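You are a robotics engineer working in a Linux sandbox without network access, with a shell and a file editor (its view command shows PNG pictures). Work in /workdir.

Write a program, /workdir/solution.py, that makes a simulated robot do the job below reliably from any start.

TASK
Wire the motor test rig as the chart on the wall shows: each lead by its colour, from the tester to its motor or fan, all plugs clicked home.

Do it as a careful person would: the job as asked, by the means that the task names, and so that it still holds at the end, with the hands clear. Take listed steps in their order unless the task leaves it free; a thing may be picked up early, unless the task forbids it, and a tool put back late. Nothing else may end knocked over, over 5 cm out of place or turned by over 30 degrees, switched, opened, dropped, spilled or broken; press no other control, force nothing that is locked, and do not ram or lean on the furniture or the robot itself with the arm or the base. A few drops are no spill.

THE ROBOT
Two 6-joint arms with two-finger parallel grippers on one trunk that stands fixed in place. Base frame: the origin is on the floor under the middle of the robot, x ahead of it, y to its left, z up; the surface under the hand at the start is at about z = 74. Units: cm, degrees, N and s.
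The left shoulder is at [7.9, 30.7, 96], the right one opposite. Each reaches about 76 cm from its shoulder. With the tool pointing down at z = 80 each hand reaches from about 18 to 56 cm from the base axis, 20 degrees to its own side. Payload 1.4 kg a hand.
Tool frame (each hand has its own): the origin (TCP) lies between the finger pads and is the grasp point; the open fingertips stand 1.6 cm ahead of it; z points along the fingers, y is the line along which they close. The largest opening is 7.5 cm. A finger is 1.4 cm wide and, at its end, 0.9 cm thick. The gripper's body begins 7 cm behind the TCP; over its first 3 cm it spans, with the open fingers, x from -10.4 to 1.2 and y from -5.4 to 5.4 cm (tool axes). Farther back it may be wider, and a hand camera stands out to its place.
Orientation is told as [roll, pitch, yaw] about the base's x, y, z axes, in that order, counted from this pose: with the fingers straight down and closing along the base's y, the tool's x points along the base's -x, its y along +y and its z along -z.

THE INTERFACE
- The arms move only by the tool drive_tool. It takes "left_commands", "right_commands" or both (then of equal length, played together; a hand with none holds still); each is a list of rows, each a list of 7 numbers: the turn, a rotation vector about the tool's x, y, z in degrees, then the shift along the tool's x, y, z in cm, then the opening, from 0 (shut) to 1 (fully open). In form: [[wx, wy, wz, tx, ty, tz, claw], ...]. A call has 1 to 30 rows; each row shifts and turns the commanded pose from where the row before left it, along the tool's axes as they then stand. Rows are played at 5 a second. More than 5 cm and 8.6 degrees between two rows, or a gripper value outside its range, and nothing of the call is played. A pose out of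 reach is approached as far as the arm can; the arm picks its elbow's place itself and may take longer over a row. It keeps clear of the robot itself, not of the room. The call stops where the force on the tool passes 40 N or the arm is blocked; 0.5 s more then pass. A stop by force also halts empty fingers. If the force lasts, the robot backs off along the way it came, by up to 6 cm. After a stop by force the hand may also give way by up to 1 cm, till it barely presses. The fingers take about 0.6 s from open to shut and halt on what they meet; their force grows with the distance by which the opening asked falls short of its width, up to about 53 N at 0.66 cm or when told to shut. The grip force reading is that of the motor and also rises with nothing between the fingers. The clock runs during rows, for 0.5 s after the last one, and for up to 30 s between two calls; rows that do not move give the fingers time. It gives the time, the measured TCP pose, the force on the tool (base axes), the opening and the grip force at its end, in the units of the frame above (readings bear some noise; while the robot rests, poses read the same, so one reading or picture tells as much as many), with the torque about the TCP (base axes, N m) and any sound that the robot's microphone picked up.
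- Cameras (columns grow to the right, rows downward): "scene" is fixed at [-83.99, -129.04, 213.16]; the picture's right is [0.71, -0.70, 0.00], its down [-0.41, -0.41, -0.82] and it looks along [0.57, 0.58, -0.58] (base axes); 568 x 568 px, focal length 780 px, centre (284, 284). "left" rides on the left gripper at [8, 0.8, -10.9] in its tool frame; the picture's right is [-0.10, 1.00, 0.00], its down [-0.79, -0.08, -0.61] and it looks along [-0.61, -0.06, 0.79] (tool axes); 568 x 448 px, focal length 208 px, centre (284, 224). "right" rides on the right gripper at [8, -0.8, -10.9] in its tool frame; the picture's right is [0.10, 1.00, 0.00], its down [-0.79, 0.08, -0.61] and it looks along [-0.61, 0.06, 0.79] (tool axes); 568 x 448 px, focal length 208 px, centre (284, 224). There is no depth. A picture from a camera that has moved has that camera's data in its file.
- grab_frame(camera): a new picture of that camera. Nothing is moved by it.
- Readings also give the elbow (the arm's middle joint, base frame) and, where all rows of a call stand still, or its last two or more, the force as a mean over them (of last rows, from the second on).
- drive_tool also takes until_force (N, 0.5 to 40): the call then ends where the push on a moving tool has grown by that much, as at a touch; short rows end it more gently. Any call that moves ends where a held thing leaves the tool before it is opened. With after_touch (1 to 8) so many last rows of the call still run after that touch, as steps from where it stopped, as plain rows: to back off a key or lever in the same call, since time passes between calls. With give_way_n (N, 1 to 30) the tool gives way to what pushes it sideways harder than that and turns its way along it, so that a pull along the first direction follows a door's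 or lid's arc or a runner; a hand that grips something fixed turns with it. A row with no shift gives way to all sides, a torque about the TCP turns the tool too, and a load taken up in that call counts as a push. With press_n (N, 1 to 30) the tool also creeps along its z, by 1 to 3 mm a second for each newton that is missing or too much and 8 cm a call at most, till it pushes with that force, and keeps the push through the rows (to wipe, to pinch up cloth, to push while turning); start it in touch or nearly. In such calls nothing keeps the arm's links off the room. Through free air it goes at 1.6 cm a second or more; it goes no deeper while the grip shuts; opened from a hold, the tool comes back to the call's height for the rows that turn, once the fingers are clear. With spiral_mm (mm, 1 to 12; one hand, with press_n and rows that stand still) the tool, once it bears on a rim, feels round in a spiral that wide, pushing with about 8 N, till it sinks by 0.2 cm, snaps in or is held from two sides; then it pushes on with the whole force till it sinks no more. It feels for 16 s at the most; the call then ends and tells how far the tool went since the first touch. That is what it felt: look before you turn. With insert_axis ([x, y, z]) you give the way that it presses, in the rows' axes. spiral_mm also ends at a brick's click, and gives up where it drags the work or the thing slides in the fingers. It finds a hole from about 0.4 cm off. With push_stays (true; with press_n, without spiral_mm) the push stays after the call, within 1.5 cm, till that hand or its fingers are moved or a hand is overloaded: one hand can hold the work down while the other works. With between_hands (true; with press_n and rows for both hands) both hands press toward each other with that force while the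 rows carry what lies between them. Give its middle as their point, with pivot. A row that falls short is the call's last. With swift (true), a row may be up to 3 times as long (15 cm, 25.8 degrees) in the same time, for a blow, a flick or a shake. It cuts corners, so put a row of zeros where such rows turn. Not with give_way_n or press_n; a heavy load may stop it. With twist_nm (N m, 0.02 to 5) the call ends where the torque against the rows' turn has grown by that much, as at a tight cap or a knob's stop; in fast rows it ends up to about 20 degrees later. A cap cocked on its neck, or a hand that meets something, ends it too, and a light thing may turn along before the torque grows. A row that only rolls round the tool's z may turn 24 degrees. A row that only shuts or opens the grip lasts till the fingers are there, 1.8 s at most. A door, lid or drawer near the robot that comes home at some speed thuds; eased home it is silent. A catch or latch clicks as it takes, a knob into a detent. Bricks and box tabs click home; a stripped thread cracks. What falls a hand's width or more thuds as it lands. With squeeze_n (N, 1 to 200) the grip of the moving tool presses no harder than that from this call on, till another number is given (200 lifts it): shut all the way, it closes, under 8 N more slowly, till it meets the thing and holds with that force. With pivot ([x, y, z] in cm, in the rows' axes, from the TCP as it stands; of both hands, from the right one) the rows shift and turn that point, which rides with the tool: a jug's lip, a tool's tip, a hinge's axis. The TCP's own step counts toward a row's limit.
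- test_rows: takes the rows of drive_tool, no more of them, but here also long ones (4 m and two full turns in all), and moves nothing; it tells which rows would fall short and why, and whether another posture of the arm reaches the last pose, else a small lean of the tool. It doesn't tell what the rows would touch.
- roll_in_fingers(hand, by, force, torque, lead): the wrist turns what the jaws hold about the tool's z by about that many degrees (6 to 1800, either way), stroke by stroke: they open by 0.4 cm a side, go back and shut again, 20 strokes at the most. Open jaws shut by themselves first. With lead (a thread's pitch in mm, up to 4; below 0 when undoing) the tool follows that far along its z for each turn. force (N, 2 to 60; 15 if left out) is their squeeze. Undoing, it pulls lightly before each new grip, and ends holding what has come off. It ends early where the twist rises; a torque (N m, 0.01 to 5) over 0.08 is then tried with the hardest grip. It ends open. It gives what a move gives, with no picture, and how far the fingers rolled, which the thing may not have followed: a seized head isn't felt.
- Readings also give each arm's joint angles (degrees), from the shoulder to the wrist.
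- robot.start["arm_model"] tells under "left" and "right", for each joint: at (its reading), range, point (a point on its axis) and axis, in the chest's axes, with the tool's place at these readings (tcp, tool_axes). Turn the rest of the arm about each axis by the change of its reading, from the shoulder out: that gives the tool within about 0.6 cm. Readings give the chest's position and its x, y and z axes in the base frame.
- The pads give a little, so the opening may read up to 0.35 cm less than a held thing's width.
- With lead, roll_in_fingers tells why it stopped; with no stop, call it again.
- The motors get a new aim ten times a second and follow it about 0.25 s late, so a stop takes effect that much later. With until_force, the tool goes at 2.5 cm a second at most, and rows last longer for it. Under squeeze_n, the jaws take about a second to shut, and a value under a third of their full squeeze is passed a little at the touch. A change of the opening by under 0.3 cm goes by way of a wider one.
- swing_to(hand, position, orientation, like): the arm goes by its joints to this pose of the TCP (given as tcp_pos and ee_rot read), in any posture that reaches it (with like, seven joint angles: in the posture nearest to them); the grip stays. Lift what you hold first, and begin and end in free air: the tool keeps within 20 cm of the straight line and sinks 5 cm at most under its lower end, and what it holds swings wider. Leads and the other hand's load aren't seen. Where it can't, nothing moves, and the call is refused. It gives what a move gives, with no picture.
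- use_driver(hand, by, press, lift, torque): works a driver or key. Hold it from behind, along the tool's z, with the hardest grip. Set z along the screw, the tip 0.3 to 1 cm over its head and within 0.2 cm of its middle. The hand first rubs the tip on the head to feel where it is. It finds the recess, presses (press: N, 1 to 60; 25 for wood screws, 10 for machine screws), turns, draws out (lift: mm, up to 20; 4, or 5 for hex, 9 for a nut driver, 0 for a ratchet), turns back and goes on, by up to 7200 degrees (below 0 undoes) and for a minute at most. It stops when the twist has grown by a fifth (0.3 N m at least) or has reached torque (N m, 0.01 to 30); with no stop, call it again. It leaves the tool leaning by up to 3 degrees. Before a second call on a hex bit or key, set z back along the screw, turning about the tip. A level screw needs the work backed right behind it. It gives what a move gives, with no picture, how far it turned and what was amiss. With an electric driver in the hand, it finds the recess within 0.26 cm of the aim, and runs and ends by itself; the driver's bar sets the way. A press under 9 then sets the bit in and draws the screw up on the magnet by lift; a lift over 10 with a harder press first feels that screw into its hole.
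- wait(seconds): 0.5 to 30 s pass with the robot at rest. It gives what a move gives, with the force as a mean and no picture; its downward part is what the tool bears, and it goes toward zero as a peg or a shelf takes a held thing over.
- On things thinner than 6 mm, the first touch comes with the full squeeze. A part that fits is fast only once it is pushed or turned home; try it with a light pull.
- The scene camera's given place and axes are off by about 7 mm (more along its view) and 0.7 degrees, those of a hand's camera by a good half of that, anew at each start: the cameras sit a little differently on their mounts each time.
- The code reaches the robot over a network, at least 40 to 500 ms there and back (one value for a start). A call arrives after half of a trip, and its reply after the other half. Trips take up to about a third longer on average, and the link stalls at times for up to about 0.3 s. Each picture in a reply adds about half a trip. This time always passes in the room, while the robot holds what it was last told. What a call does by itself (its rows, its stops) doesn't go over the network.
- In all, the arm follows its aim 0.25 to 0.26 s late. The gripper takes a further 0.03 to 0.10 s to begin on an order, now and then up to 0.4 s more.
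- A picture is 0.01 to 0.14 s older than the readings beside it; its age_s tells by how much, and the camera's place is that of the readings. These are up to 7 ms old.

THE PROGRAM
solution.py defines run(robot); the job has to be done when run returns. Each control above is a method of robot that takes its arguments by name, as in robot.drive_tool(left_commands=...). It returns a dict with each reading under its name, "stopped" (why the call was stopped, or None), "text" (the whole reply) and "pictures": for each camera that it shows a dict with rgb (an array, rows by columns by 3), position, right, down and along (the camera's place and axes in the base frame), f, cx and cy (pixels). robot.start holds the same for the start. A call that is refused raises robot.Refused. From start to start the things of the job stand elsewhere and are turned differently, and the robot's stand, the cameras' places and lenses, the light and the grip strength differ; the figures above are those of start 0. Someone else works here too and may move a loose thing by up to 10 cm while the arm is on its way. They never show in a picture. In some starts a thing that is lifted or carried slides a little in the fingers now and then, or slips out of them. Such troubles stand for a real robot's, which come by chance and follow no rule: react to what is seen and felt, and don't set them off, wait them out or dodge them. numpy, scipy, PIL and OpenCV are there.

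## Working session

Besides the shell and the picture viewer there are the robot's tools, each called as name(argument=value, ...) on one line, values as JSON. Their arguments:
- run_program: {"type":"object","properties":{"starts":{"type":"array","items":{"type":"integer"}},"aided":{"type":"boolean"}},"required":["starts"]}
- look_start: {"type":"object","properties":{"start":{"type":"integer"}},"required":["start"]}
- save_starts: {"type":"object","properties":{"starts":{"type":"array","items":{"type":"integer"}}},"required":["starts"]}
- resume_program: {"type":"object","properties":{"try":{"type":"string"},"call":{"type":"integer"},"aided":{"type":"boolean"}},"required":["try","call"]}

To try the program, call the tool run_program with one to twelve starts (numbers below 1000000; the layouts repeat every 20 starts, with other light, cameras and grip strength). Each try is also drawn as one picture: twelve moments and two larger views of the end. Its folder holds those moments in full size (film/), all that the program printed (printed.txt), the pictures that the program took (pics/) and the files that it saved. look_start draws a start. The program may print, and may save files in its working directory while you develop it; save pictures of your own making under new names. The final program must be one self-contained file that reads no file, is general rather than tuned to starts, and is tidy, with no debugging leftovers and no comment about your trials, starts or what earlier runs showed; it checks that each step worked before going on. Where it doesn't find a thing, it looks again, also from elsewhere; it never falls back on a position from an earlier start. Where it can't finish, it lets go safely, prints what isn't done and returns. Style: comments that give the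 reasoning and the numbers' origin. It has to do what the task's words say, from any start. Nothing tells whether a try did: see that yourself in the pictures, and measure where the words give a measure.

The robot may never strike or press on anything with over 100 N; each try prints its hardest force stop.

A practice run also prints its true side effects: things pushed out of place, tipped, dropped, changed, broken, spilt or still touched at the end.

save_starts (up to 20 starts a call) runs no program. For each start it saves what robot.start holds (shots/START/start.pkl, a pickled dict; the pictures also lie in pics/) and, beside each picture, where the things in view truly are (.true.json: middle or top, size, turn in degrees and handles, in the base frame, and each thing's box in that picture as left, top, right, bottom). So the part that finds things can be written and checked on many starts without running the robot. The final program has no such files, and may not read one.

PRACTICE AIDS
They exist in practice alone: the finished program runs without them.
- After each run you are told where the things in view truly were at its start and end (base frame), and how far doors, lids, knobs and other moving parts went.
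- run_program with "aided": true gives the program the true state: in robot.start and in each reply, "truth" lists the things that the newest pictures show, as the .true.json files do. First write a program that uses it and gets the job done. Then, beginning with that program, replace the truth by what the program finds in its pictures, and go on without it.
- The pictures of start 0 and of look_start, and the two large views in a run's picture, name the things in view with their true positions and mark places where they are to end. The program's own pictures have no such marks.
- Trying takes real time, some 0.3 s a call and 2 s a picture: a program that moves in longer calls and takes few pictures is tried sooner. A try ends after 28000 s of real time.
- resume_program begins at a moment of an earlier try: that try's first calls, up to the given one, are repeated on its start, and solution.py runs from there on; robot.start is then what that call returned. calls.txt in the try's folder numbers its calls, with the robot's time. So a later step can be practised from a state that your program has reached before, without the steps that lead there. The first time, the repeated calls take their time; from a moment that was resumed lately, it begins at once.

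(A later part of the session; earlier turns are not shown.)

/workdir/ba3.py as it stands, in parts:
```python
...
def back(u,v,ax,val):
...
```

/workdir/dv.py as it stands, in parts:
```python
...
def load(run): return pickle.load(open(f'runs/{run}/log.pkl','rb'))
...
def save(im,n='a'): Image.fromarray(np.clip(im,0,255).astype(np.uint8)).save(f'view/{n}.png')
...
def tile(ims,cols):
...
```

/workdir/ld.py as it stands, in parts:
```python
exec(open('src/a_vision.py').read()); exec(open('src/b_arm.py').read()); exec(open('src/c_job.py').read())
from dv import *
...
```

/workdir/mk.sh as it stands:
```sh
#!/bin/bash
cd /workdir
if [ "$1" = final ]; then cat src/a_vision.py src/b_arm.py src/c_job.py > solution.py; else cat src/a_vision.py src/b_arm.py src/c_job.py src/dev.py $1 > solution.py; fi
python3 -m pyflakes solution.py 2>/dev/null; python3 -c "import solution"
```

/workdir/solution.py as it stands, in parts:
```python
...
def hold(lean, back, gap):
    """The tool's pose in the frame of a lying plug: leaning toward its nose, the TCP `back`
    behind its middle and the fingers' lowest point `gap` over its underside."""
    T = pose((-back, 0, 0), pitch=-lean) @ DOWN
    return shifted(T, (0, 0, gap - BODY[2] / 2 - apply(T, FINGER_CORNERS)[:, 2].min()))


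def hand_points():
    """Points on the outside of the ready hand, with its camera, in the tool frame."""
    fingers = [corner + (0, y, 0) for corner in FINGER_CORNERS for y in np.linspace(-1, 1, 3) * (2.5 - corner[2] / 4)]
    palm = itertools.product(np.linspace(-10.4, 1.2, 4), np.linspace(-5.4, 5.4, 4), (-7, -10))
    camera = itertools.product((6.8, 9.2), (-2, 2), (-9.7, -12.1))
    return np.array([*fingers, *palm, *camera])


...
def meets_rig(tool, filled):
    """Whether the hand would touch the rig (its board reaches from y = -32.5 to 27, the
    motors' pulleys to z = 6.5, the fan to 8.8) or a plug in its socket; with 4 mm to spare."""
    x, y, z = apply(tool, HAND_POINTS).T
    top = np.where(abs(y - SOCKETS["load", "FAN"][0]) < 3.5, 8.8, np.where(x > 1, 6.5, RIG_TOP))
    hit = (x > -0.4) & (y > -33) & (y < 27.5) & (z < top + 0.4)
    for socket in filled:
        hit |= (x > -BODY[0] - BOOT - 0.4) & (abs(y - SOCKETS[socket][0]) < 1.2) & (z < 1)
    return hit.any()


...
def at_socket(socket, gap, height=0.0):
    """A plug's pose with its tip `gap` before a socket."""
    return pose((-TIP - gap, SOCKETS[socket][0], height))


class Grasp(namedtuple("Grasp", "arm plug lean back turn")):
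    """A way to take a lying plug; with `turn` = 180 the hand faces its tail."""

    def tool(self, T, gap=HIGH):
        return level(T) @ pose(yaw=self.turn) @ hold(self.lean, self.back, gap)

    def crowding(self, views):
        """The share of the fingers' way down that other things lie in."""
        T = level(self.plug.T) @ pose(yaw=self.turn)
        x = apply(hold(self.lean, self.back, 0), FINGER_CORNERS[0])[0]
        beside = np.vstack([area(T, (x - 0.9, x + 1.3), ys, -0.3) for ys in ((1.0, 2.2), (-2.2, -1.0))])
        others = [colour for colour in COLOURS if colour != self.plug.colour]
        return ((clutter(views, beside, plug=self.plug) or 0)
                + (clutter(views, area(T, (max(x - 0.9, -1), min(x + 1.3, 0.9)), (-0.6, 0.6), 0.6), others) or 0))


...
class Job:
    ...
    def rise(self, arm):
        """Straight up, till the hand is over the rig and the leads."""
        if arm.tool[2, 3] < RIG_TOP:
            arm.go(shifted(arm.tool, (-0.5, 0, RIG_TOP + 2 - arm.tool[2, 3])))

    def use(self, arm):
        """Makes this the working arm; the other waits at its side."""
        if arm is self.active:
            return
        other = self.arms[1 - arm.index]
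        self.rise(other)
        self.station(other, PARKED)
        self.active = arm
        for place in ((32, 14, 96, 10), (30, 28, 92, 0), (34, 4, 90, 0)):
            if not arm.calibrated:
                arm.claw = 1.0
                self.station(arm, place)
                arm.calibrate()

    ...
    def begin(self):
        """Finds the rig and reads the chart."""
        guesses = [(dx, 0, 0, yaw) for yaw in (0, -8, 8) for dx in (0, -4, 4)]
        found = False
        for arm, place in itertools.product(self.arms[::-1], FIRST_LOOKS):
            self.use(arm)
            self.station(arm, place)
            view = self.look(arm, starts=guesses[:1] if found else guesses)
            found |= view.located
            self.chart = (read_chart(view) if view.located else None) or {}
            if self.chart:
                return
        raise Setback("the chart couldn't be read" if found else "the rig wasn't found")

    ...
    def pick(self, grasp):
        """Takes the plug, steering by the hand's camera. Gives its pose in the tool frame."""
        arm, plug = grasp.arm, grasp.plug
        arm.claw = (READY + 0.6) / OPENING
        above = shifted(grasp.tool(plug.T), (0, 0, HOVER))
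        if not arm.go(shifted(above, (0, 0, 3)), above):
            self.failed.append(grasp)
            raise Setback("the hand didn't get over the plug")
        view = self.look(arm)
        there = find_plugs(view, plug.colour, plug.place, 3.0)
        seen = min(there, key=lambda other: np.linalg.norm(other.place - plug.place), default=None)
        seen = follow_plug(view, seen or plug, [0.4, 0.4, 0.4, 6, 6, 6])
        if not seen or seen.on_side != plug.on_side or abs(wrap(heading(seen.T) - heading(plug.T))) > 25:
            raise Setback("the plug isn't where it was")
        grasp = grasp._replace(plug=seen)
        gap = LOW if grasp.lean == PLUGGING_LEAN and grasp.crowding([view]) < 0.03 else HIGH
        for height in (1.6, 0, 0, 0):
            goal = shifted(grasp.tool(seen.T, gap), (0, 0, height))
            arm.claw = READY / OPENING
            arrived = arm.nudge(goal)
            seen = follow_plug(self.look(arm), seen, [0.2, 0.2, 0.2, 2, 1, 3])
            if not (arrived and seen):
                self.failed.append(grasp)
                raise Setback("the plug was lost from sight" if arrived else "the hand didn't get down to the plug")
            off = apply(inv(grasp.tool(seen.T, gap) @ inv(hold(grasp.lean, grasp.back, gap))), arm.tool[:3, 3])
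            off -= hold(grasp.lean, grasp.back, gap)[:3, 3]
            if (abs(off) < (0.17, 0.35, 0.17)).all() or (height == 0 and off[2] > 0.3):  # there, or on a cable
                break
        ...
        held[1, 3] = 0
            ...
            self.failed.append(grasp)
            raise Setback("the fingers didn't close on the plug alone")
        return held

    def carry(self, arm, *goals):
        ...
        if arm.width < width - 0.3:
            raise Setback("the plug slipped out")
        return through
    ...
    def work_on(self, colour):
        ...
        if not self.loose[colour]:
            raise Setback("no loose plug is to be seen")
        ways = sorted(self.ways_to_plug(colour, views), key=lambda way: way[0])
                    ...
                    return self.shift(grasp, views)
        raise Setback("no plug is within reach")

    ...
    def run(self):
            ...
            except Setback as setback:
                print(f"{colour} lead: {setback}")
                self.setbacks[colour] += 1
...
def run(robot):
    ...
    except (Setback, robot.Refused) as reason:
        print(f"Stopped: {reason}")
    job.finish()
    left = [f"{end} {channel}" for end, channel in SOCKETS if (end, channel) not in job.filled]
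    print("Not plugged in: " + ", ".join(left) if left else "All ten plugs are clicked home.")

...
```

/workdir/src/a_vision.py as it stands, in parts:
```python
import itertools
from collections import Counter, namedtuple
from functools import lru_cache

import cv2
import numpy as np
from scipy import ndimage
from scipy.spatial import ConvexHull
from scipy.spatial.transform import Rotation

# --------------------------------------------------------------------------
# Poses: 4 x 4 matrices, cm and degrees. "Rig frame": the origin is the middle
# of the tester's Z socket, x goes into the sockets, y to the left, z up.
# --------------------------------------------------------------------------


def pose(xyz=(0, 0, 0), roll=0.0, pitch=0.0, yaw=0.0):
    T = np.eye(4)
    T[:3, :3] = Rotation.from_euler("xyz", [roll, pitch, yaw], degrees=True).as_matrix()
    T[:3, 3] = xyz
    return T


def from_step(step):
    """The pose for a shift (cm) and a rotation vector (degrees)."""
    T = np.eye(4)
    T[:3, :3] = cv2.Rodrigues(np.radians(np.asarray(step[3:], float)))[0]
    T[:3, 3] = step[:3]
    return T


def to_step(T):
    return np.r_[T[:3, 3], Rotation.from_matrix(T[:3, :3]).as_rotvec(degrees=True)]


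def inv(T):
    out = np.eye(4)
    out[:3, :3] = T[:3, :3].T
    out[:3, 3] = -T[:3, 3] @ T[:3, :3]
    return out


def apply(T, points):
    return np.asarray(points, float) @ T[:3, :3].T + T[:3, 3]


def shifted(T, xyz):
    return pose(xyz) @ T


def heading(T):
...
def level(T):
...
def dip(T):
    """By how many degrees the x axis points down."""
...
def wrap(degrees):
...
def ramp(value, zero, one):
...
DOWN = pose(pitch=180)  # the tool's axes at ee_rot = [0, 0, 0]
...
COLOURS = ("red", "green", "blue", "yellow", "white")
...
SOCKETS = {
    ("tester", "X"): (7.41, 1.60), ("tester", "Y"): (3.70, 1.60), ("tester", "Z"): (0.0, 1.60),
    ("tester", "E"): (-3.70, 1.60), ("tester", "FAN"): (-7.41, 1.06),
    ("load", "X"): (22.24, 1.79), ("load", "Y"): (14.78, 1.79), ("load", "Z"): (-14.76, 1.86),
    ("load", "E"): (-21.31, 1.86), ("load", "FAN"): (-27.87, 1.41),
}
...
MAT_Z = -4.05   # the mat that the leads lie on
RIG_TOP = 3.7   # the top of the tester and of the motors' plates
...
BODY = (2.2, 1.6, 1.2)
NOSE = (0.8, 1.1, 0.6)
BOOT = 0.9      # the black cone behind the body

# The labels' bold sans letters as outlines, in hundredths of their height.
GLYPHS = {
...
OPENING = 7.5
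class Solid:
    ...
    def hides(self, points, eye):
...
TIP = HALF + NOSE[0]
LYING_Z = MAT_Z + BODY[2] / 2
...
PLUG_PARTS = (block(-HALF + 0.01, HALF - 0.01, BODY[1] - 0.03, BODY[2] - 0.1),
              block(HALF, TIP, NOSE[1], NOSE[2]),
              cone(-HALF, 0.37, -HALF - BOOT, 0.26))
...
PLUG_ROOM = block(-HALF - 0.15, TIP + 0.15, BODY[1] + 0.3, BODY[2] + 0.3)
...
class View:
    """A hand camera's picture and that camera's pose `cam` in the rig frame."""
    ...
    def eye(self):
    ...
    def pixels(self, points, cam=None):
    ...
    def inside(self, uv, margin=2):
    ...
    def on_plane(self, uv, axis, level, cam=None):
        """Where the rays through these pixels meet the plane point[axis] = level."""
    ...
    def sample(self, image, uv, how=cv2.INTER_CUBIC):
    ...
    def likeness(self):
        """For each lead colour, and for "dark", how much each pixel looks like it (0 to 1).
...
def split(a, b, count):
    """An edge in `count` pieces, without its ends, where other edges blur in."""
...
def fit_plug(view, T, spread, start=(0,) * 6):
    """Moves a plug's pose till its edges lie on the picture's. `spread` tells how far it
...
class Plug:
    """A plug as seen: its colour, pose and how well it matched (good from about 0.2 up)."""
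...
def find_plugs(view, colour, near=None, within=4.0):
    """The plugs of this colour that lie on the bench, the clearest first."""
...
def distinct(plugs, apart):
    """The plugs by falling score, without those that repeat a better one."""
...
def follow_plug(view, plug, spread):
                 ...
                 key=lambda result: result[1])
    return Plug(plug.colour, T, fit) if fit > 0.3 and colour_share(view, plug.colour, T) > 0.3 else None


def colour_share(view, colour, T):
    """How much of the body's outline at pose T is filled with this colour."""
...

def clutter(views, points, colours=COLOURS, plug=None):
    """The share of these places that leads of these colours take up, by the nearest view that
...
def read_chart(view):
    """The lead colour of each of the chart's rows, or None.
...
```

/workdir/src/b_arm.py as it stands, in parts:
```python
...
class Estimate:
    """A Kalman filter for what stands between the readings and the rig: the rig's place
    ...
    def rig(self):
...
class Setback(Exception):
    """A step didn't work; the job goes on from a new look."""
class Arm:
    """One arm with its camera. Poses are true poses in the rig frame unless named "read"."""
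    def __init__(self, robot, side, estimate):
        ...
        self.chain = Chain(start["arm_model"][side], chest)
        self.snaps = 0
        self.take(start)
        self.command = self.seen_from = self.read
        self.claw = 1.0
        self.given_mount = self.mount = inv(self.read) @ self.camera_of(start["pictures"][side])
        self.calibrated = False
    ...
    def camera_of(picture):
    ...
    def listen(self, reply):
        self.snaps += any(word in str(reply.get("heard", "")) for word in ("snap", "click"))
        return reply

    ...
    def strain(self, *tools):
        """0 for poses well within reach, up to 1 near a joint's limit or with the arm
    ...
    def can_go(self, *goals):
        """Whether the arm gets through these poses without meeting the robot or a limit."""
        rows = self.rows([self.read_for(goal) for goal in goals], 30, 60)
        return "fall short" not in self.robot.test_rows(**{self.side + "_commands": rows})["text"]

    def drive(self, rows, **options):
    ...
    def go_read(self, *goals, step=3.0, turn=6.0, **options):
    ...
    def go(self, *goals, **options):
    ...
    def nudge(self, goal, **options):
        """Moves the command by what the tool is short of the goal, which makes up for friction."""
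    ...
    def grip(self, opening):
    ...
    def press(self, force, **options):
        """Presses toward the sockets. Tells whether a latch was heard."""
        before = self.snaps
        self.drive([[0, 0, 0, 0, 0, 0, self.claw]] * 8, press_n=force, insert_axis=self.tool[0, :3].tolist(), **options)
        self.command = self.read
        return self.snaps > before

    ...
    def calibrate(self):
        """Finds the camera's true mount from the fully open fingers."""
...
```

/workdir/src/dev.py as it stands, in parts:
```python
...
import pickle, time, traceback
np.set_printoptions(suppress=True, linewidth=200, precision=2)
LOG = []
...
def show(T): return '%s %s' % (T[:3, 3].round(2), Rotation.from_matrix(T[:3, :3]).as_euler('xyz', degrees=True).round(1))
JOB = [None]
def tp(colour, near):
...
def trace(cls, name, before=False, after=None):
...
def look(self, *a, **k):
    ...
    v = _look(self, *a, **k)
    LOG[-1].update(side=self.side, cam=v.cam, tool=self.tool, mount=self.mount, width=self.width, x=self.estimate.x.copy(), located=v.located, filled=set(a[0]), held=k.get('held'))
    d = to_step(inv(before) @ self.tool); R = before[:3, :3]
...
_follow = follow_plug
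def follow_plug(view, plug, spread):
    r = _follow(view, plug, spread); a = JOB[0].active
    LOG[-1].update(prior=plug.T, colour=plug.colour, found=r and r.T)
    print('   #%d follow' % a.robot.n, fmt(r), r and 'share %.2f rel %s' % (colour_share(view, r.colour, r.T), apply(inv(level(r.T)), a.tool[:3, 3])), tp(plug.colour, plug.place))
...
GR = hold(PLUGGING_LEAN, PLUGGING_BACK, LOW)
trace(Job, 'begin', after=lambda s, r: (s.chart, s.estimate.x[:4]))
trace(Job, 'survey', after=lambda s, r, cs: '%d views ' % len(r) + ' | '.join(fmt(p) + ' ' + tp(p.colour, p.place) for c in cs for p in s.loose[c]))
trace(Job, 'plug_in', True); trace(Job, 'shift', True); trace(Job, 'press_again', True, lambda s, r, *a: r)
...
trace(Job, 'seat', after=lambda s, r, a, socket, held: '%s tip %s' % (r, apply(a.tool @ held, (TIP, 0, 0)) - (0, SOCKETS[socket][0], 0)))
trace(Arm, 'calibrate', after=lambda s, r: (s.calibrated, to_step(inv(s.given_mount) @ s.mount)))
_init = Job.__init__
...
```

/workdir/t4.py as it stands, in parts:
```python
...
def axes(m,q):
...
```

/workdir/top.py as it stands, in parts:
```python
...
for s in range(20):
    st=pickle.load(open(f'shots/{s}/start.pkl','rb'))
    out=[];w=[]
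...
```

View /workdir/view/a.png

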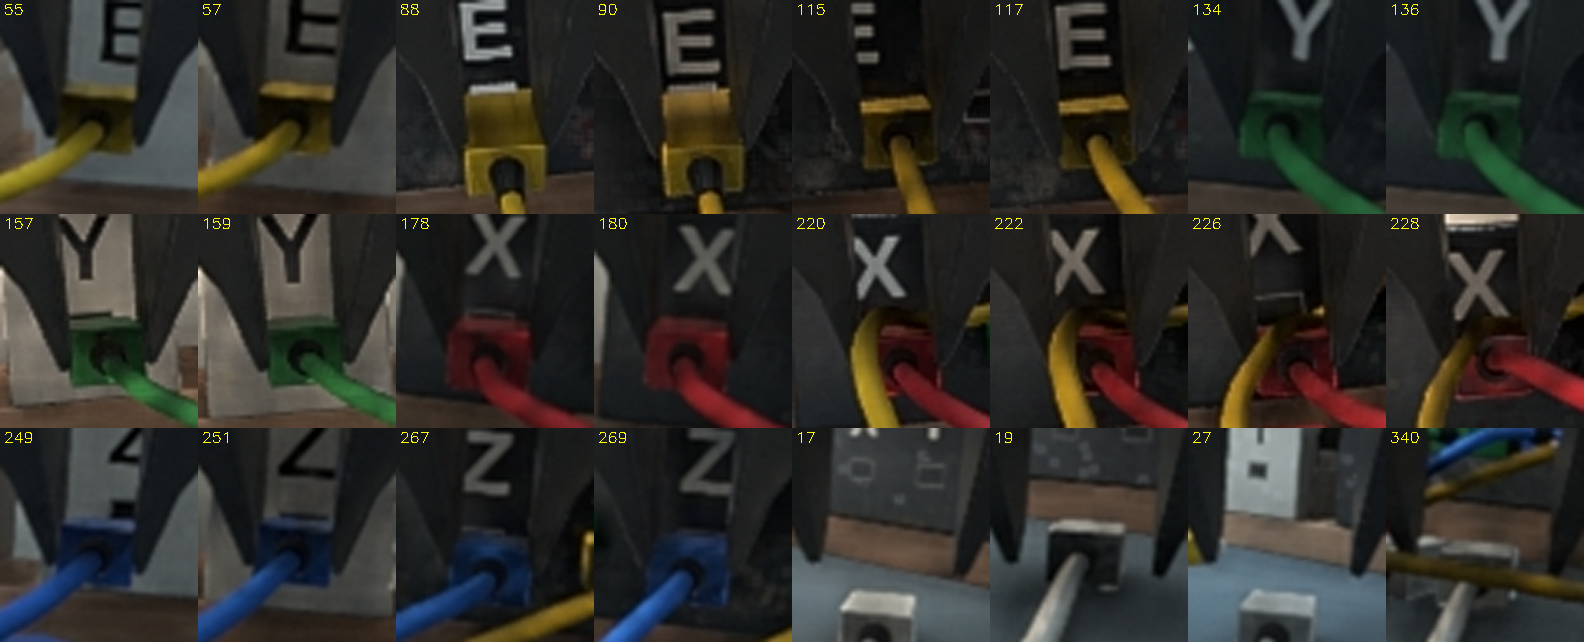

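```bash
cd /workdir && cp -r src src_v1 && python3 - <<'E'
s=open('src/a_vision.py').read()
i=s.index('def clutter('); j=s.index('# --------------------------------------------------------------------------\n# The chart')
s=s[:i]+'''# --------------------------------------------------------------------------
# Cables
# --------------------------------------------------------------------------


def clutter(views, points, colours=COLOURS, plug=None):
    """The share of these places that leads of these colours take up, by the nearest view that
    shows most of them past the hand and past `plug`; None if none does."""
    for view in sorted(views, key=lambda view: np.linalg.norm(view.eye - points.mean(0))):
        uv = view.pixels(points)[None]
        seen = view.inside(uv) & (view.sample(view.free, uv, cv2.INTER_NEAREST) > 0)
        if seen.mean() > 0.7:
            if plug:
                own = inv(plug.T)
                seen &= ~PLUG_ROOM.hides(apply(own, points), apply(own, view.eye))
            taken = np.zeros_like(seen)
            for colour in colours:
                taken |= view.sample(view.likeness[colour], uv, cv2.INTER_LINEAR) > 0.5
            return (taken & seen).sum() / max(seen.sum(), 0.3 * len(points))
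    return None


class Bench:
    """The bench from above, each place from the nearest view: where each lead shows."""

    PITCH = 0.1
    PLACES = np.stack(np.meshgrid(np.arange(-34, -0.5, PITCH), np.arange(-46, 48, PITCH), MAT_Z + CABLE / 2,
                                  indexing="ij"), -1)[:, :, 0]

    def __init__(self, views):
        self.views = views
        self.masks = {colour: np.zeros(self.PLACES.shape[:2], np.uint8) for colour in COLOURS}
        nearest = np.full(self.PLACES.shape[:2], 50.0)  # farther off, a cable is under two pixels wide
        for view in views:
            uv, distance = view.pixels(self.PLACES), np.linalg.norm(self.PLACES - view.eye, axis=2)
            better = (distance < nearest) & view.inside(uv) & (view.sample(view.free, uv, cv2.INTER_NEAREST) > 0)
            nearest[better] = distance[better]
            for colour, mask in self.masks.items():
                mask[better] = view.sample(view.likeness[colour], uv, cv2.INTER_LINEAR)[better] > 0.4

    def pieces(self, colour):
        """The parts of a lead, without specks and the other plugs' white noses (under 1 cm2)."""
        labels, count = ndimage.label(self.masks[colour], np.ones((3, 3)))
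        sizes = np.bincount(labels.ravel()) * self.PITCH ** 2
        return [(labels == k).astype(np.uint8) for k in range(1, count + 1) if sizes[k] > 1]

    def stacked(self):
        """(upper, lower) for leads that cross: the upper one shows in a break of the lower."""
        disc = cv2.getStructuringElement(cv2.MORPH_ELLIPSE, (2 * round(1.1 / self.PITCH) + 1,) * 2)
        pieces, shown = {colour: self.pieces(colour) for colour in COLOURS}, Counter()
        for lower in COLOURS:
            breaks = sum(cv2.dilate(piece, disc) for piece in pieces[lower]) > 1
            for upper in set(COLOURS) - {lower}:
                shown[upper, lower] = np.sum(breaks * sum(pieces[upper])) * self.PITCH ** 2
        return {pair for pair, size in shown.items() if size > 0.15 + shown[pair[::-1]]}

    def cable(self, colour):
        """Poses along a lead's cable, a centimetre apart, with x along it and toward the rig."""
        points = self.PLACES[sum(self.pieces(colour), 0 * self.masks[colour]) > 0]
        found = []
        for point in points[::7]:
            near = points[np.linalg.norm(points - point, axis=1) < 1.3]
            (across, along), axes = np.linalg.eigh(np.cov(near[:, :2].T) if len(near) > 5 else np.eye(2))
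            middle = near.mean(0)
            if across < 0.05 and along > 0.4 and all(np.linalg.norm(middle - T[:3, 3]) > 1 for T in found):
                found.append(pose(middle, yaw=np.degrees(np.arctan(axes[1, 1] / (axes[0, 1] or 1e-9)))))
        return found


'''+s[j:]
s=s.replace("BOOT = 0.9      # the black cone behind the body\n","BOOT = 0.9      # the black cone behind the body\nCABLE = 0.4     # thickness\n")
open('src/a_vision.py','w').write(s)
E
cat > c10.py <<'E'
exec(open('src/a_vision.py').read()); exec(open('src/b_arm.py').read())
from dv import *
import time
ims=[]
for s in range(20):
    st=pickle.load(open(f'shots/{s}/start.pkl','rb'))
    vs=[]
    for side in ('left','right'):
        p=st['pictures'][side]; vs.append(View(p,inv(pose((51,0,78.05)))@Arm.camera_of(p)))
    t=time.time(); b=Bench(vs); k=b.stacked(); t1=time.time(); c=b.cable('white')
    print(s,k,len(c),'%.1f %.1f'%(t1-t,time.time()-t1))
    im=np.zeros(b.PLACES.shape[:2]+(3,))
    for c,col in zip(COLOURS,[(255,0,0),(0,200,0),(60,60,255),(255,255,0),(255,255,255)]): im[b.masks[c]>0]=col
    im=np.ascontiguousarray(im[::-1,::-1][:,80:-60]); cv2.putText(im,str(s),(3,30),0,1,(255,255,0),2)
    ims.append(cv2.resize(im,None,fx=.5,fy=.5,interpolation=cv2.INTER_AREA))
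save(tile(ims,4))
E
python3 c10.py
```

```text
0 {('red', 'blue'), ('blue', 'white')} 34 0.5 0.5
1 {('white', 'blue')} 32 0.5 0.8
2 set() 37 0.5 1.7
3 {('red', 'white')} 25 0.5 1.0
4 set() 37 0.5 1.5
5 {('green', 'white')} 34 0.5 1.6
6 set() 22 0.5 2.0
7 set() 37 0.5 1.6
8 set() 31 0.5 0.3
9 {('red', 'white'), ('red', 'blue')} 39 0.5 1.6
10 {('white', 'red')} 26 0.5 1.4
11 {('red', 'white')} 32 0.5 2.5
12 set() 33 0.5 0.7
13 {('blue', 'red')} 33 0.5 3.7
14 set() 14 0.4 1.2
15 set() 28 0.5 1.6
16 set() 37 0.5 1.2
17 set() 37 0.5 7.3
18 {('white', 'red')} 40 0.5 1.7
19 set() 24 0.5 2.5
```

View /workdir/view/a.png

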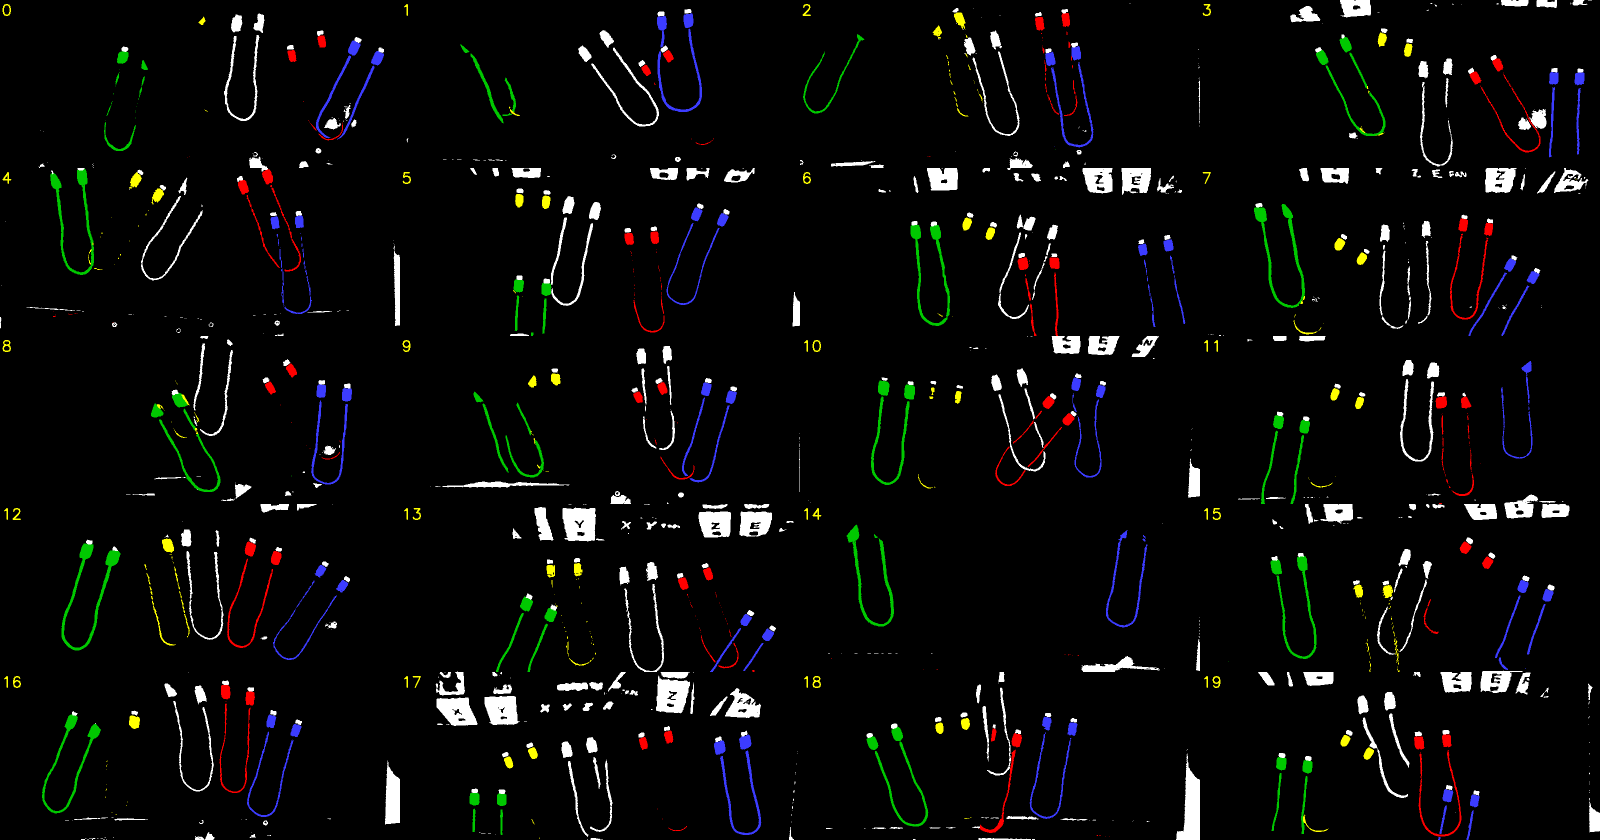

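```bash
cd /workdir && python3 - <<'E'
s=open('src/a_vision.py').read()
i=s.index('def clutter('); j=s.index('    def stacked(self)')
s=s[:i]+'''class Bench:
    """The bench from above, each place from the nearest view: where each lead shows."""

    PITCH = 0.1
    PLACES = np.stack(np.meshgrid(np.arange(-34, -0.5, PITCH), np.arange(-46, 48, PITCH), MAT_Z + CABLE / 2,
                                  indexing="ij"), -1)[:, :, 0]
    # A thin cable blurs with the mat, but the way in which it shifts the mat's colour stays.
    # These are its angles in the plane of (red - green, yellow - blue).
    HUES = {"red": (-20, 45), "yellow": (50, 105), "green": (120, 190), "blue": (210, 285)}

    def __init__(self, views):
        self.views = views
        self.masks = {colour: np.zeros(self.PLACES.shape[:2], np.uint8) for colour in COLOURS}
        nearest = np.full(self.PLACES.shape[:2], 45.0)  # farther off, a cable is under two pixels wide
        for view in views:
            uv, distance = view.pixels(self.PLACES), np.linalg.norm(self.PLACES - view.eye, axis=2)
            better = (distance < nearest) & view.inside(uv) & (view.sample(view.free, uv, cv2.INTER_NEAREST) > 0)
            nearest[better] = distance[better]
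            rgb = view.sample(view.rgb, uv, cv2.INTER_LINEAR)
            r, g, b = cv2.split(np.log((rgb + 8.0) / (cv2.medianBlur(rgb, 39) + 8.0)))  # 39: over twice a plug
            shift = r - g + 1j * ((r + g) / 2 - b)
            for colour, (low, high) in self.HUES.items():
                like = (abs(shift) > 0.27) & ((np.angle(shift, deg=True) - low) % 360 < high - low)
                self.masks[colour][better] = (like & (b < 0.1) if colour in ("red", "yellow") else like)[better]
            self.masks["white"][better] = (np.min([r, g, b], 0) > 0.2)[better]
        self.seen = nearest < 45

    def cells(self, points):
        cells = np.round((points - self.PLACES[0, 0])[:, :2] / self.PITCH).astype(int)
        return tuple(cells.clip(0, np.subtract(self.seen.shape, 1)).T)

    def taken(self, points, colours=COLOURS):
        """The share of these places on the bench that leads of these colours take up."""
        return np.max([self.masks[colour][self.cells(points)] for colour in colours], 0).mean()

    def hanging(self, points, colours):
        """The same for places in the air, by the nearest view that shows most of them."""
        for view in sorted(self.views, key=lambda view: np.linalg.norm(view.eye - points.mean(0))):
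            uv = view.pixels(points)[None]
            seen = view.inside(uv) & (view.sample(view.free, uv, cv2.INTER_NEAREST) > 0)
            if colours and seen.mean() > 0.7:
                return np.max([view.sample(view.likeness[c], uv, cv2.INTER_LINEAR) > 0.3 for c in colours], 0)[seen].mean()
        return 0.0

    def pieces(self, colour):
        """The parts of a lead, without specks and the other plugs' white noses (under 1 cm2)."""
        labels, count = ndimage.label(self.masks[colour], np.ones((3, 3)))
        sizes = np.bincount(labels.ravel()) * self.PITCH ** 2
        return [(labels == k).astype(np.uint8) for k in range(1, count + 1) if sizes[k] > 1]

'''+s[j:]
open('src/a_vision.py','w').write(s)
E
python3 c10.py
```

```text
0 {('red', 'blue')} 25 0.6 0.2
1 {('white', 'blue'), ('blue', 'red')} 27 0.5 0.2
2 {('blue', 'red')} 33 0.5 0.2
3 set() 21 0.5 0.1
4 {('blue', 'red')} 26 0.5 0.1
5 {('yellow', 'green'), ('green', 'white')} 25 0.5 0.2
6 {('yellow', 'green'), ('red', 'white')} 20 0.5 0.2
7 {('yellow', 'green')} 37 0.5 0.2
8 {('blue', 'red')} 15 0.5 0.1
9 {('red', 'blue'), ('red', 'white')} 18 0.5 0.1
10 {('red', 'blue'), ('red', 'white')} 27 0.5 0.2
11 set() 22 0.5 0.1
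12 set() 28 0.5 0.1
13 {('blue', 'red')} 24 0.5 0.2
14 set() 3 0.5 0.0
15 {('yellow', 'white')} 25 0.5 0.2
16 set() 28 0.5 0.2
17 set() 29 0.5 0.6
18 {('white', 'red')} 20 0.5 0.1
19 {('yellow', 'green')} 21 0.5 0.2
```

View /workdir/view/a.png

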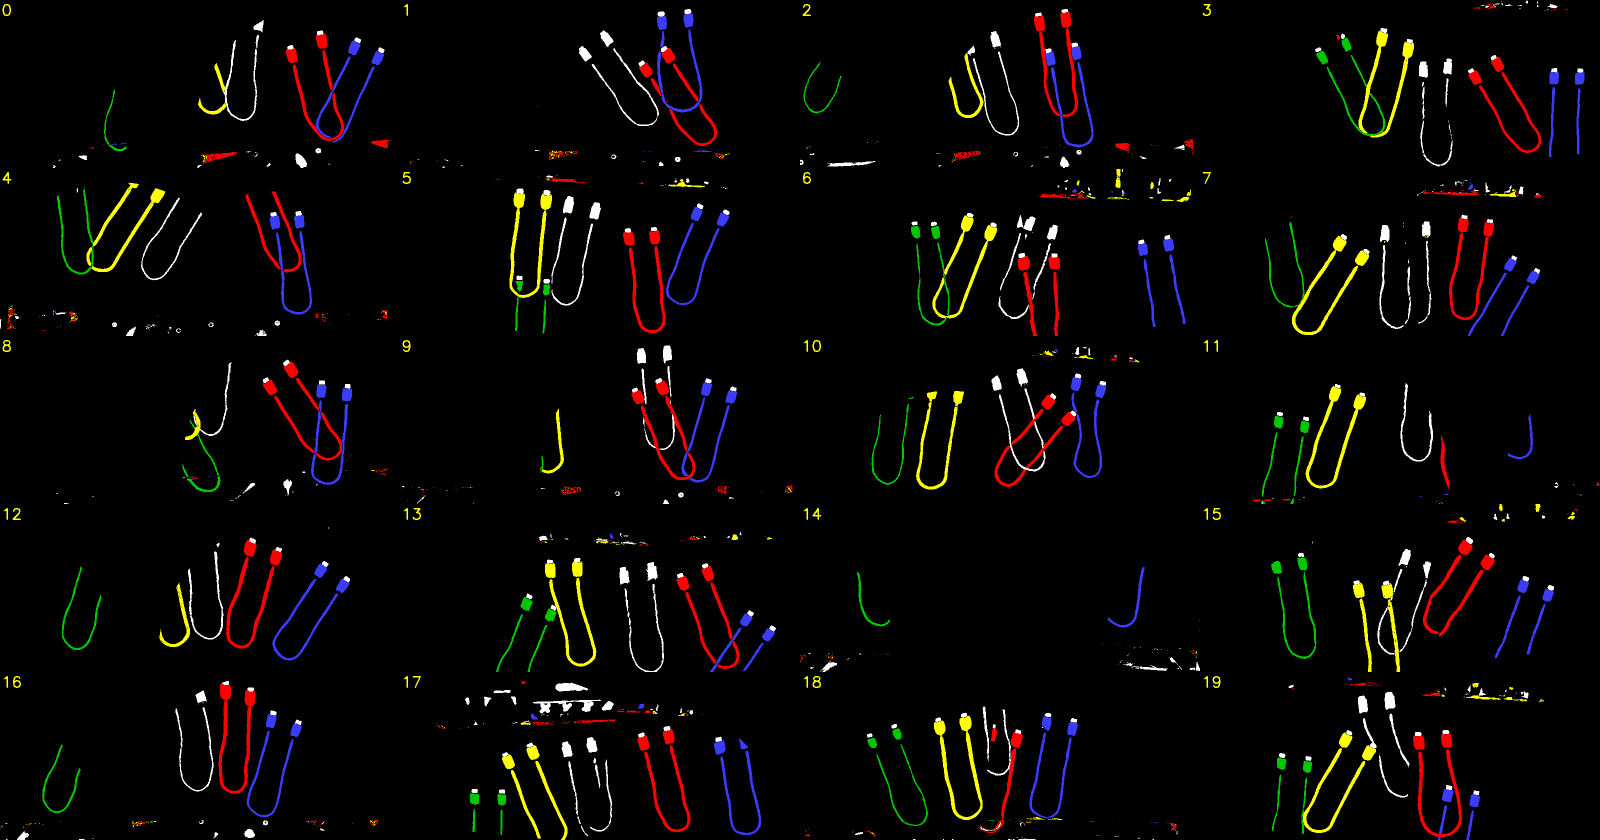

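```bash
cd /workdir && python3 - <<'E'
s=open('src/a_vision.py').read()
i=s.index('            for colour, (low, high) in self.HUES'); j=s.index('        self.seen = nearest < 45')
s=s[:i]+'''            strength = {colour: abs(shift) * ((np.angle(shift, deg=True) - low) % 360 < high - low)
                        for colour, (low, high) in self.HUES.items()}
            strength["white"] = 1.7 * np.min([r, g, b], 0)
            for colour, s in strength.items():  # half the peak is where a blurred line truly ends
                self.masks[colour][better] = ((s > 0.22) & (s > 0.45 * cv2.dilate(s, np.ones((7, 7)))))[better]
'''+s[j:]
open('src/a_vision.py','w').write(s)
s=open('c10.py').read()
s=s.replace("    im=np.ascontiguousarray(im[::-1","""    import itertools
    for a,c in itertools.combinations(COLOURS,2):
        m=cv2.dilate(np.uint8(sum(b.pieces(a),0*b.masks[a])),np.ones((5,5)))&cv2.dilate(np.uint8(sum(b.pieces(c),0*b.masks[a])),np.ones((5,5)))
        m[-120:]&=(a!='white')&(c!='white')
        if m.sum()>30:
            P=b.PLACES[m>0].mean(0); v=min(vs,key=lambda v:np.linalg.norm(v.eye-P)); uv=v.pixels(P)
            cr=up(cv2.getRectSubPix(v.rgb,(56,56),tuple(uv.tolist()))[::-1,::-1],4)
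            cv2.putText(cr,'%d %s'%(s,[x[0][0]+'>'+x[1][0] for x in k if set(x)=={a,c}]),(3,16),0,.55,(255,255,0),1); crops.append(cr)
    im=np.ascontiguousarray(im[::-1""").replace("ims=[]","ims=[];crops=[]")+"save(tile(crops,7),'b')\n"
open('c10.py','w').write(s)
E
python3 c10.py >/dev/null
```

```text
(no output)
```

View /workdir/view/b.png

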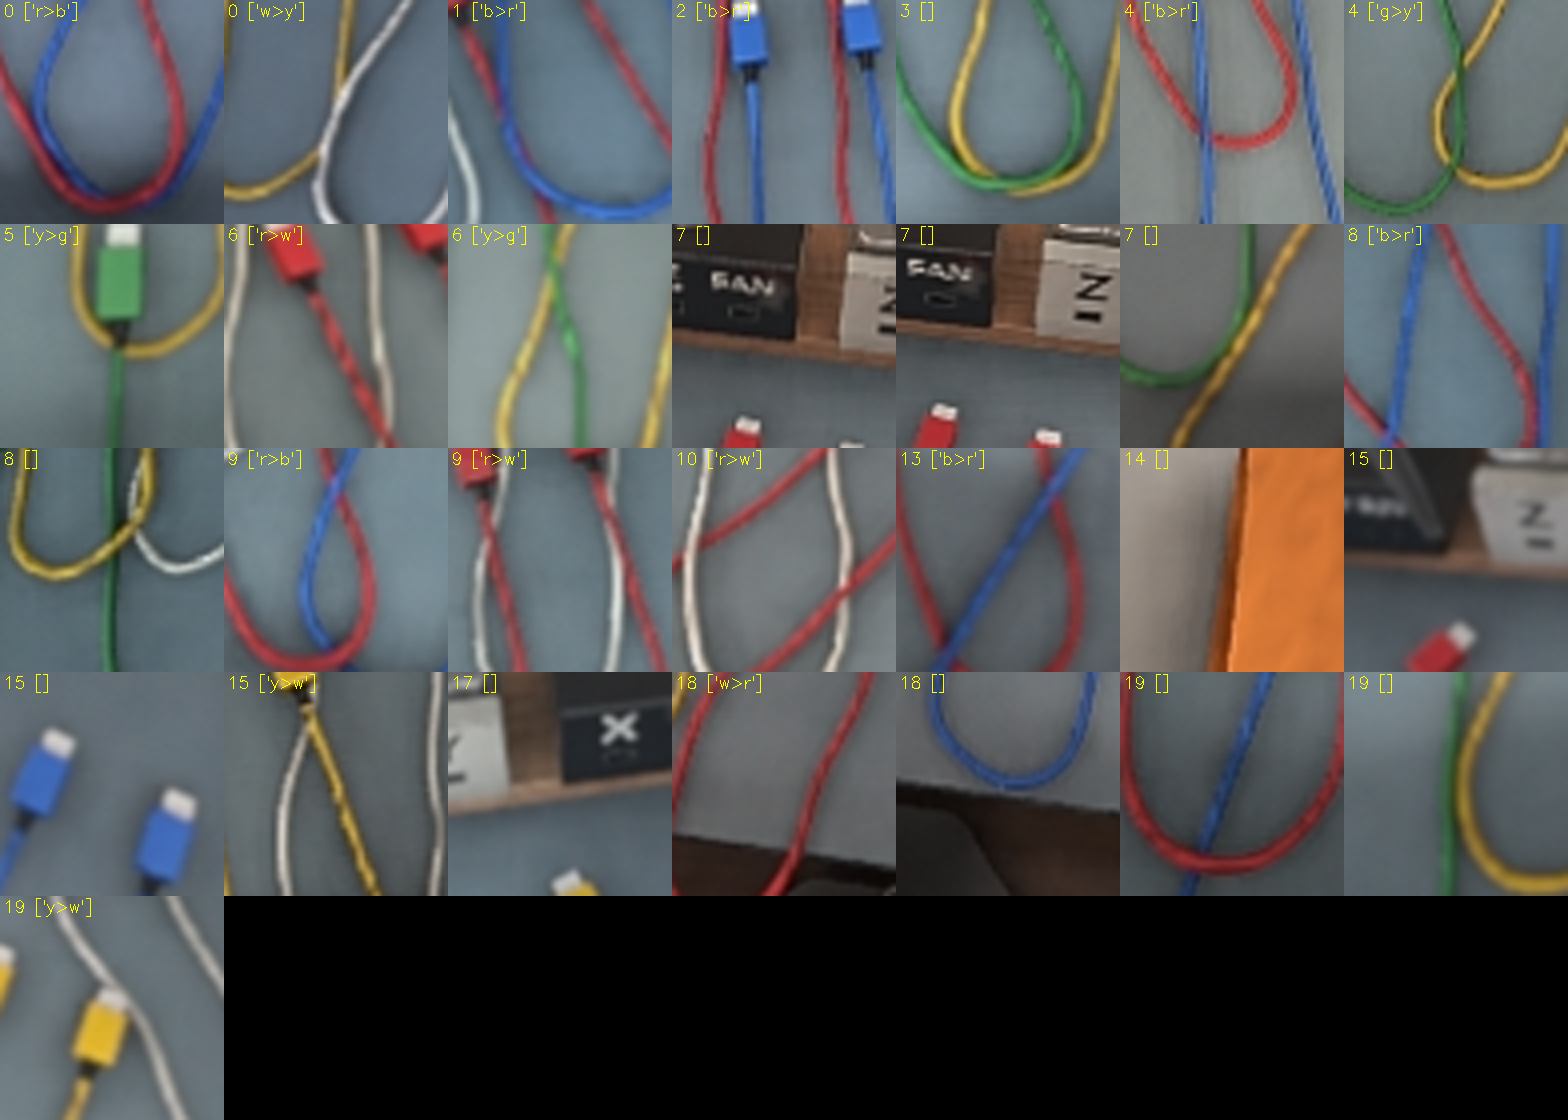

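```bash
cd /workdir && python3 - <<'E'
s=open('src/a_vision.py').read()
s=s.replace('''    """The bench from above, each place from the nearest view: where each lead shows."""
''','''    """The bench from above, each place from the nearest view: where each lead's cable shows."""
''')
s=s.replace('''    def __init__(self, views):
        self.views = views
''','''    def __init__(self, views, plugs):
        self.views, self.plugs = views, plugs
''')
s=s.replace('''            for colour, s in strength.items():  # half the peak is where a blurred line truly ends
                self.masks[colour][better] = ((s > 0.22) & (s > 0.45 * cv2.dilate(s, np.ones((7, 7)))))[better]
''','''            for plug in plugs:
                for colour, part in ((plug.colour, PLUG_ROOM), ("white", PLUG_PARTS[1])):
                    outline = view.on_plane(view.pixels(apply(plug.T, part.corners)), 2, MAT_Z + CABLE / 2)
                    hull = cv2.convexHull(np.array(self.cells(outline)[::-1], np.int32).T.copy())
                    cv2.fillConvexPoly(strength[colour], hull, 0)
                    cv2.polylines(strength[colour], [hull], True, 0, 4)
            for colour, s in strength.items():  # half the peak is where a blurred line truly ends
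                self.masks[colour][better] = ((s > 0.22) & (s > 0.45 * cv2.dilate(s, np.ones((7, 7)))))[better]
''')
s=s.replace('''"""The parts of a lead, without specks and the other plugs' white noses (under 1 cm2)."""''','''"""The parts of a lead's cable, without specks."""''').replace("if sizes[k] > 1]","if sizes[k] > 0.6]")
s=s.replace('''def follow_plug(view, plug, spread):
    """A plug that was seen a moment ago, in a new view; None if it is gone."""''','''def follow_plug(view, plug, spread):
    """A plug that was seen a moment ago, in a new view; None if it is gone. In the hand's
    shadow white looks like any grey, so that plug is known by its edges alone."""''')
s=s.replace('''    return Plug(plug.colour, T, fit) if fit > 0.3 and colour_share(view, plug.colour, T) > 0.3 else None
''','''    coloured = plug.colour == "white" or colour_share(view, plug.colour, T) > 0.25
    return Plug(plug.colour, T, fit) if fit > 0.3 and coloured else None
''')
s=s.replace("import itertools\n","import heapq\nimport itertools\n",1)
open('src/a_vision.py','w').write(s)

s=open('src/b_arm.py').read()
s=s.replace("        self.snaps = 0\n","        self.heard = Counter()\n")
s=s.replace('''        self.snaps += any(word in str(reply.get("heard", "")) for word in ("snap", "click"))
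''','''        """Counts a latch taking ("snap") and one being pulled open ("pop")."""
        self.heard.update(word for word in ("snap", "pop") if word in str(reply.get("heard")))
''')
s=s.replace('''        return "fall short" not in self.robot.test_rows(**{self.side + "_commands": rows})["text"]
''','''        reply = self.listen(self.robot.test_rows(**{self.side + "_commands": rows}))
        return "fall short" not in reply["text"]
''')
s=s.replace('''        before = self.snaps
''','''        before = self.heard["snap"]
''').replace("return self.snaps > before",'return self.heard["snap"] > before')
open('src/b_arm.py','w').write(s)
E
cat > src/c_job.py <<'E'


# --------------------------------------------------------------------------
# How the hand holds a plug
# --------------------------------------------------------------------------

# The corners (tool x, z) with which a finger touches things: its straight back edge, its tip,
# then the steps of its sloping edge. The first step stands 3.3 cm out.
FINGER_CORNERS = np.array([(0.55, 0, -3.0), (0.45, 0, 1.68), (-0.8, 0, 1.55), (-3.3, 0, 0.55), (-5.2, 0, -1.6),
                           (-7.1, 0, -3.7)])
FINGER_EDGE = np.vstack([np.linspace(a, b, 15) for a, b in zip(FINGER_CORNERS, FINGER_CORNERS[1:4])])
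# So a plug only gets home if it is held at its rear by fingers that lean toward the socket.
# At 50 degrees that step is 2.55 cm ahead of the TCP and stays 0.35 cm behind the body's
# front; a few degrees more would bring the camera down onto the leads on the mat.
PLUGGING_LEAN, PLUGGING_BACK = 50.0, 1.8
LOW, HIGH = 0.2, 0.5   # fingertips over the mat: on a clear mat, and clearing a cable
READY = 2.7            # opening round a plug; it fits between the tester's plugs, 3.7 cm apart
HOVER = 6.0            # over the grasp: the fingertips clear plugs that are in their sockets


def hold(lean, back, gap):
    """The tool's pose in the frame of a lying plug: leaning toward its nose, the TCP `back`
    behind its middle and the fingers' lowest point `gap` over its underside."""
    T = pose((-back, 0, 0), pitch=-lean) @ DOWN
    return shifted(T, (0, 0, gap - BODY[2] / 2 - apply(T, FINGER_CORNERS)[:, 2].min()))


def hand_points():
    """Points on the outside of the ready hand, with its camera, in the tool frame."""
    fingers = [corner + (0, y, 0) for corner in FINGER_CORNERS for y in np.linspace(-1, 1, 3) * (2.5 - corner[2] / 4)]
    palm = itertools.product(np.linspace(-10.4, 1.2, 4), np.linspace(-5.4, 5.4, 4), (-7, -10))
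    camera = itertools.product((6.8, 9.2), (-2, 2), (-9.7, -12.1))
    return np.array([*fingers, *palm, *camera])


HAND_POINTS = hand_points()


def meets_rig(tool, filled):
    """Whether the hand would touch the rig (its board reaches from y = -32.5 to 27, the
    motors' pulleys to z = 6.5, the fan to 8.8) or a plug in its socket; with 4 mm to spare."""
    x, y, z = apply(tool, HAND_POINTS).T
    top = np.where(abs(y - SOCKETS["load", "FAN"][0]) < 3.5, 8.8, np.where(x > 1, 6.5, RIG_TOP))
    hit = (x > -0.4) & (y > -33) & (y < 27.5) & (z < top + 0.4)
    for socket in filled:
        hit |= (x > -BODY[0] - BOOT - 0.4) & (abs(y - SOCKETS[socket][0]) < 1.2) & (z < 1)
    return hit.any()


def grid(T, xs, ys, zs):
    return apply(T, np.stack(np.meshgrid(*(np.arange(low, high + 0.01, 0.2) for low, high in (xs, ys, zs))),
                             -1).reshape(-1, 3))


def at_socket(socket, gap, height=0.0):
    """A plug's pose with its tip `gap` before a socket."""
    return pose((-TIP - gap, SOCKETS[socket][0], height))


class Grasp(namedtuple("Grasp", "arm plug lean back turn")):
    """A way to take a lying plug; with `turn` = 180 the hand faces its tail."""

    @classmethod
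    def for_plugging(cls, arm, plug):
        return cls(arm, plug, PLUGGING_LEAN, PLUGGING_BACK, 0)

    @classmethod
    def from_above(cls, arm, plug, lean, turn=0, ahead=0.0):
        pad = apply(hold(lean, 0, 0), (-0.15, 0, 1.15))[0]  # the middle of the part that grips
        return cls(arm, plug, lean, pad - ahead, turn)

    def tool(self, T, gap=HIGH):
        return level(T) @ pose(yaw=self.turn) @ hold(self.lean, self.back, gap)

    def footprint(self, height, ys=(-2.2, -1.8, -1.4, -1.1, 1.1, 1.4, 1.8, 2.2)):
        """Where the fingers come within `height` of the mat as they go down and close."""
        points = apply(self.tool(self.plug.T, LOW), np.vstack([FINGER_EDGE + (0, y, 0) for y in ys]))
        return points[points[:, 2] < points[:, 2].min() - LOW + height]

    def cable_beside(self, bench):
        return bench.taken(self.footprint(CABLE + 0.3)) > 0.03

    def hindrance(self, bench, raised):
        """A cost for what lies in the fingers' way: little for a cable on the mat, which they can
        clear; much for a plug, and for a cable that they would trap and carry off. The leads
        of the `raised` colours hang from sockets."""
        others = [colour for colour in COLOURS if colour != self.plug.colour]
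        T, low = level(self.plug.T), self.footprint(BODY[2] + 0.1)
        beside = [apply(inv(plug.T), low) for plug in bench.plugs if plug is not self.plug]
        return (0.3 * self.cable_beside(bench)
                + 4 * any(((abs(p[:, 0] - 0.1) < 1.8) & (abs(p[:, 1]) < 0.85)).any() for p in beside)
                + 4 * ramp(bench.taken(grid(T, (-0.8, 0.8), (-0.4, 0.4), (0, 0)), others), 0.05, 0.2)
                + 3 * ramp(bench.hanging(grid(T, (-1.5, 2.0), (-1.8, 1.8), (0.7, 2.7)), set(raised) & set(others)),
                           0.01, 0.06))


# --------------------------------------------------------------------------
# The order of work
# --------------------------------------------------------------------------

SPAN = 32    # between a lead's plugs, before the one drags the other (the lead is 38 cm long)
BULGE = 3    # a plugged lead's loop covers the mat this far beyond its sockets
APART = 5.2  # between the plugs of a lead that is laid aside: room for a finger
MAT_Y = (-41, 37)

# A lead as the plan sees it: the y range of its loose plugs and of its sockets, whether one end
# is in already, whether it has to be laid better first, and a cost for starting with it now.
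Lead = namedtuple("Lead", "lying lane begun awkward delay")


def overlap(a, b, margin=0.0):
    return a[0] < b[1] + margin and b[0] < a[1] + margin


def first_move(leads, done, stacked):
    """(colour, None) to plug a lead in, or (colour, y) to lay it aside there.

    A plugged lead lies over whatever is loose in front of its sockets, and such a plug can
    hardly be got out without pulling on it. So this searches for the cheapest way in which each
    lead finds its lane clear, counted in plugs moved. `done`: the lanes of finished leads."""
    lanes = [lead.lane for lead in leads.values()] + done
    edges = [(lane[1] + BULGE + 3.5, lane[0] - BULGE - 3.5) for lane in lanes]
    slots = sorted({round(y) for pair in edges for y in pair} | {round(np.max(edges) + APART + 4)})
    tick = itertools.count()
    queue, settled = [(0, 0, {colour: lead.lying for colour, lead in leads.items()}, None)], set()
    while True:
        cost, _, lying, first = heapq.heappop(queue)
        if not lying:
            return first
        if tuple(lying.items()) in settled:
            continue
        settled.add(tuple(lying.items()))
        untouched = {colour for colour in lying if lying[colour] is leads[colour].lying}
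        looped = done + [lead.lane for colour, lead in leads.items() if colour not in lying]
        for colour, here in lying.items():
            lead, rest = leads[colour], {other: there for other, there in lying.items() if other != colour}
            lift = (colour in untouched) * sum(2.5 * ((upper, colour) in stacked) for upper in untouched)
            lift += 0 if first else lead.delay

            def carrying(ys):
                way = (min(here[0], *ys), max(here[1], *ys))
                reach = min(max(abs(y - here[0]), abs(y - here[1])) for y in ys)
                return 0.3 * sum(overlap(way, there) for there in rest.values()) + max(0, reach - SPAN) / 4

            moves = [(None, rest, carrying(lead.lane) + 2 * (lead.awkward and colour in untouched)
                      + 6 * sum(overlap(lead.lane, there, BULGE) for there in rest.values()))]
            for y in slots if colour in untouched and not lead.begun else ():
                slot = (y - APART / 2, y + APART / 2)
                if not any(overlap(slot, there, 3.5) for there in rest.values()):
                    moves.append((y, {**lying, colour: slot},
                                  2 + abs(y - np.mean(here)) / 30 + carrying([max(slot, key=lambda end: abs(end - here[0]))])
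                                  + 1.5 * (slot[0] < MAT_Y[0] or slot[1] > MAT_Y[1])
                                  + any(overlap(slot, lane, BULGE) for lane in looped)))
            for y, after, extra in moves:
                heapq.heappush(queue, (cost + lift + extra, next(tick), after, first or (colour, y)))


# --------------------------------------------------------------------------
# The job
# --------------------------------------------------------------------------

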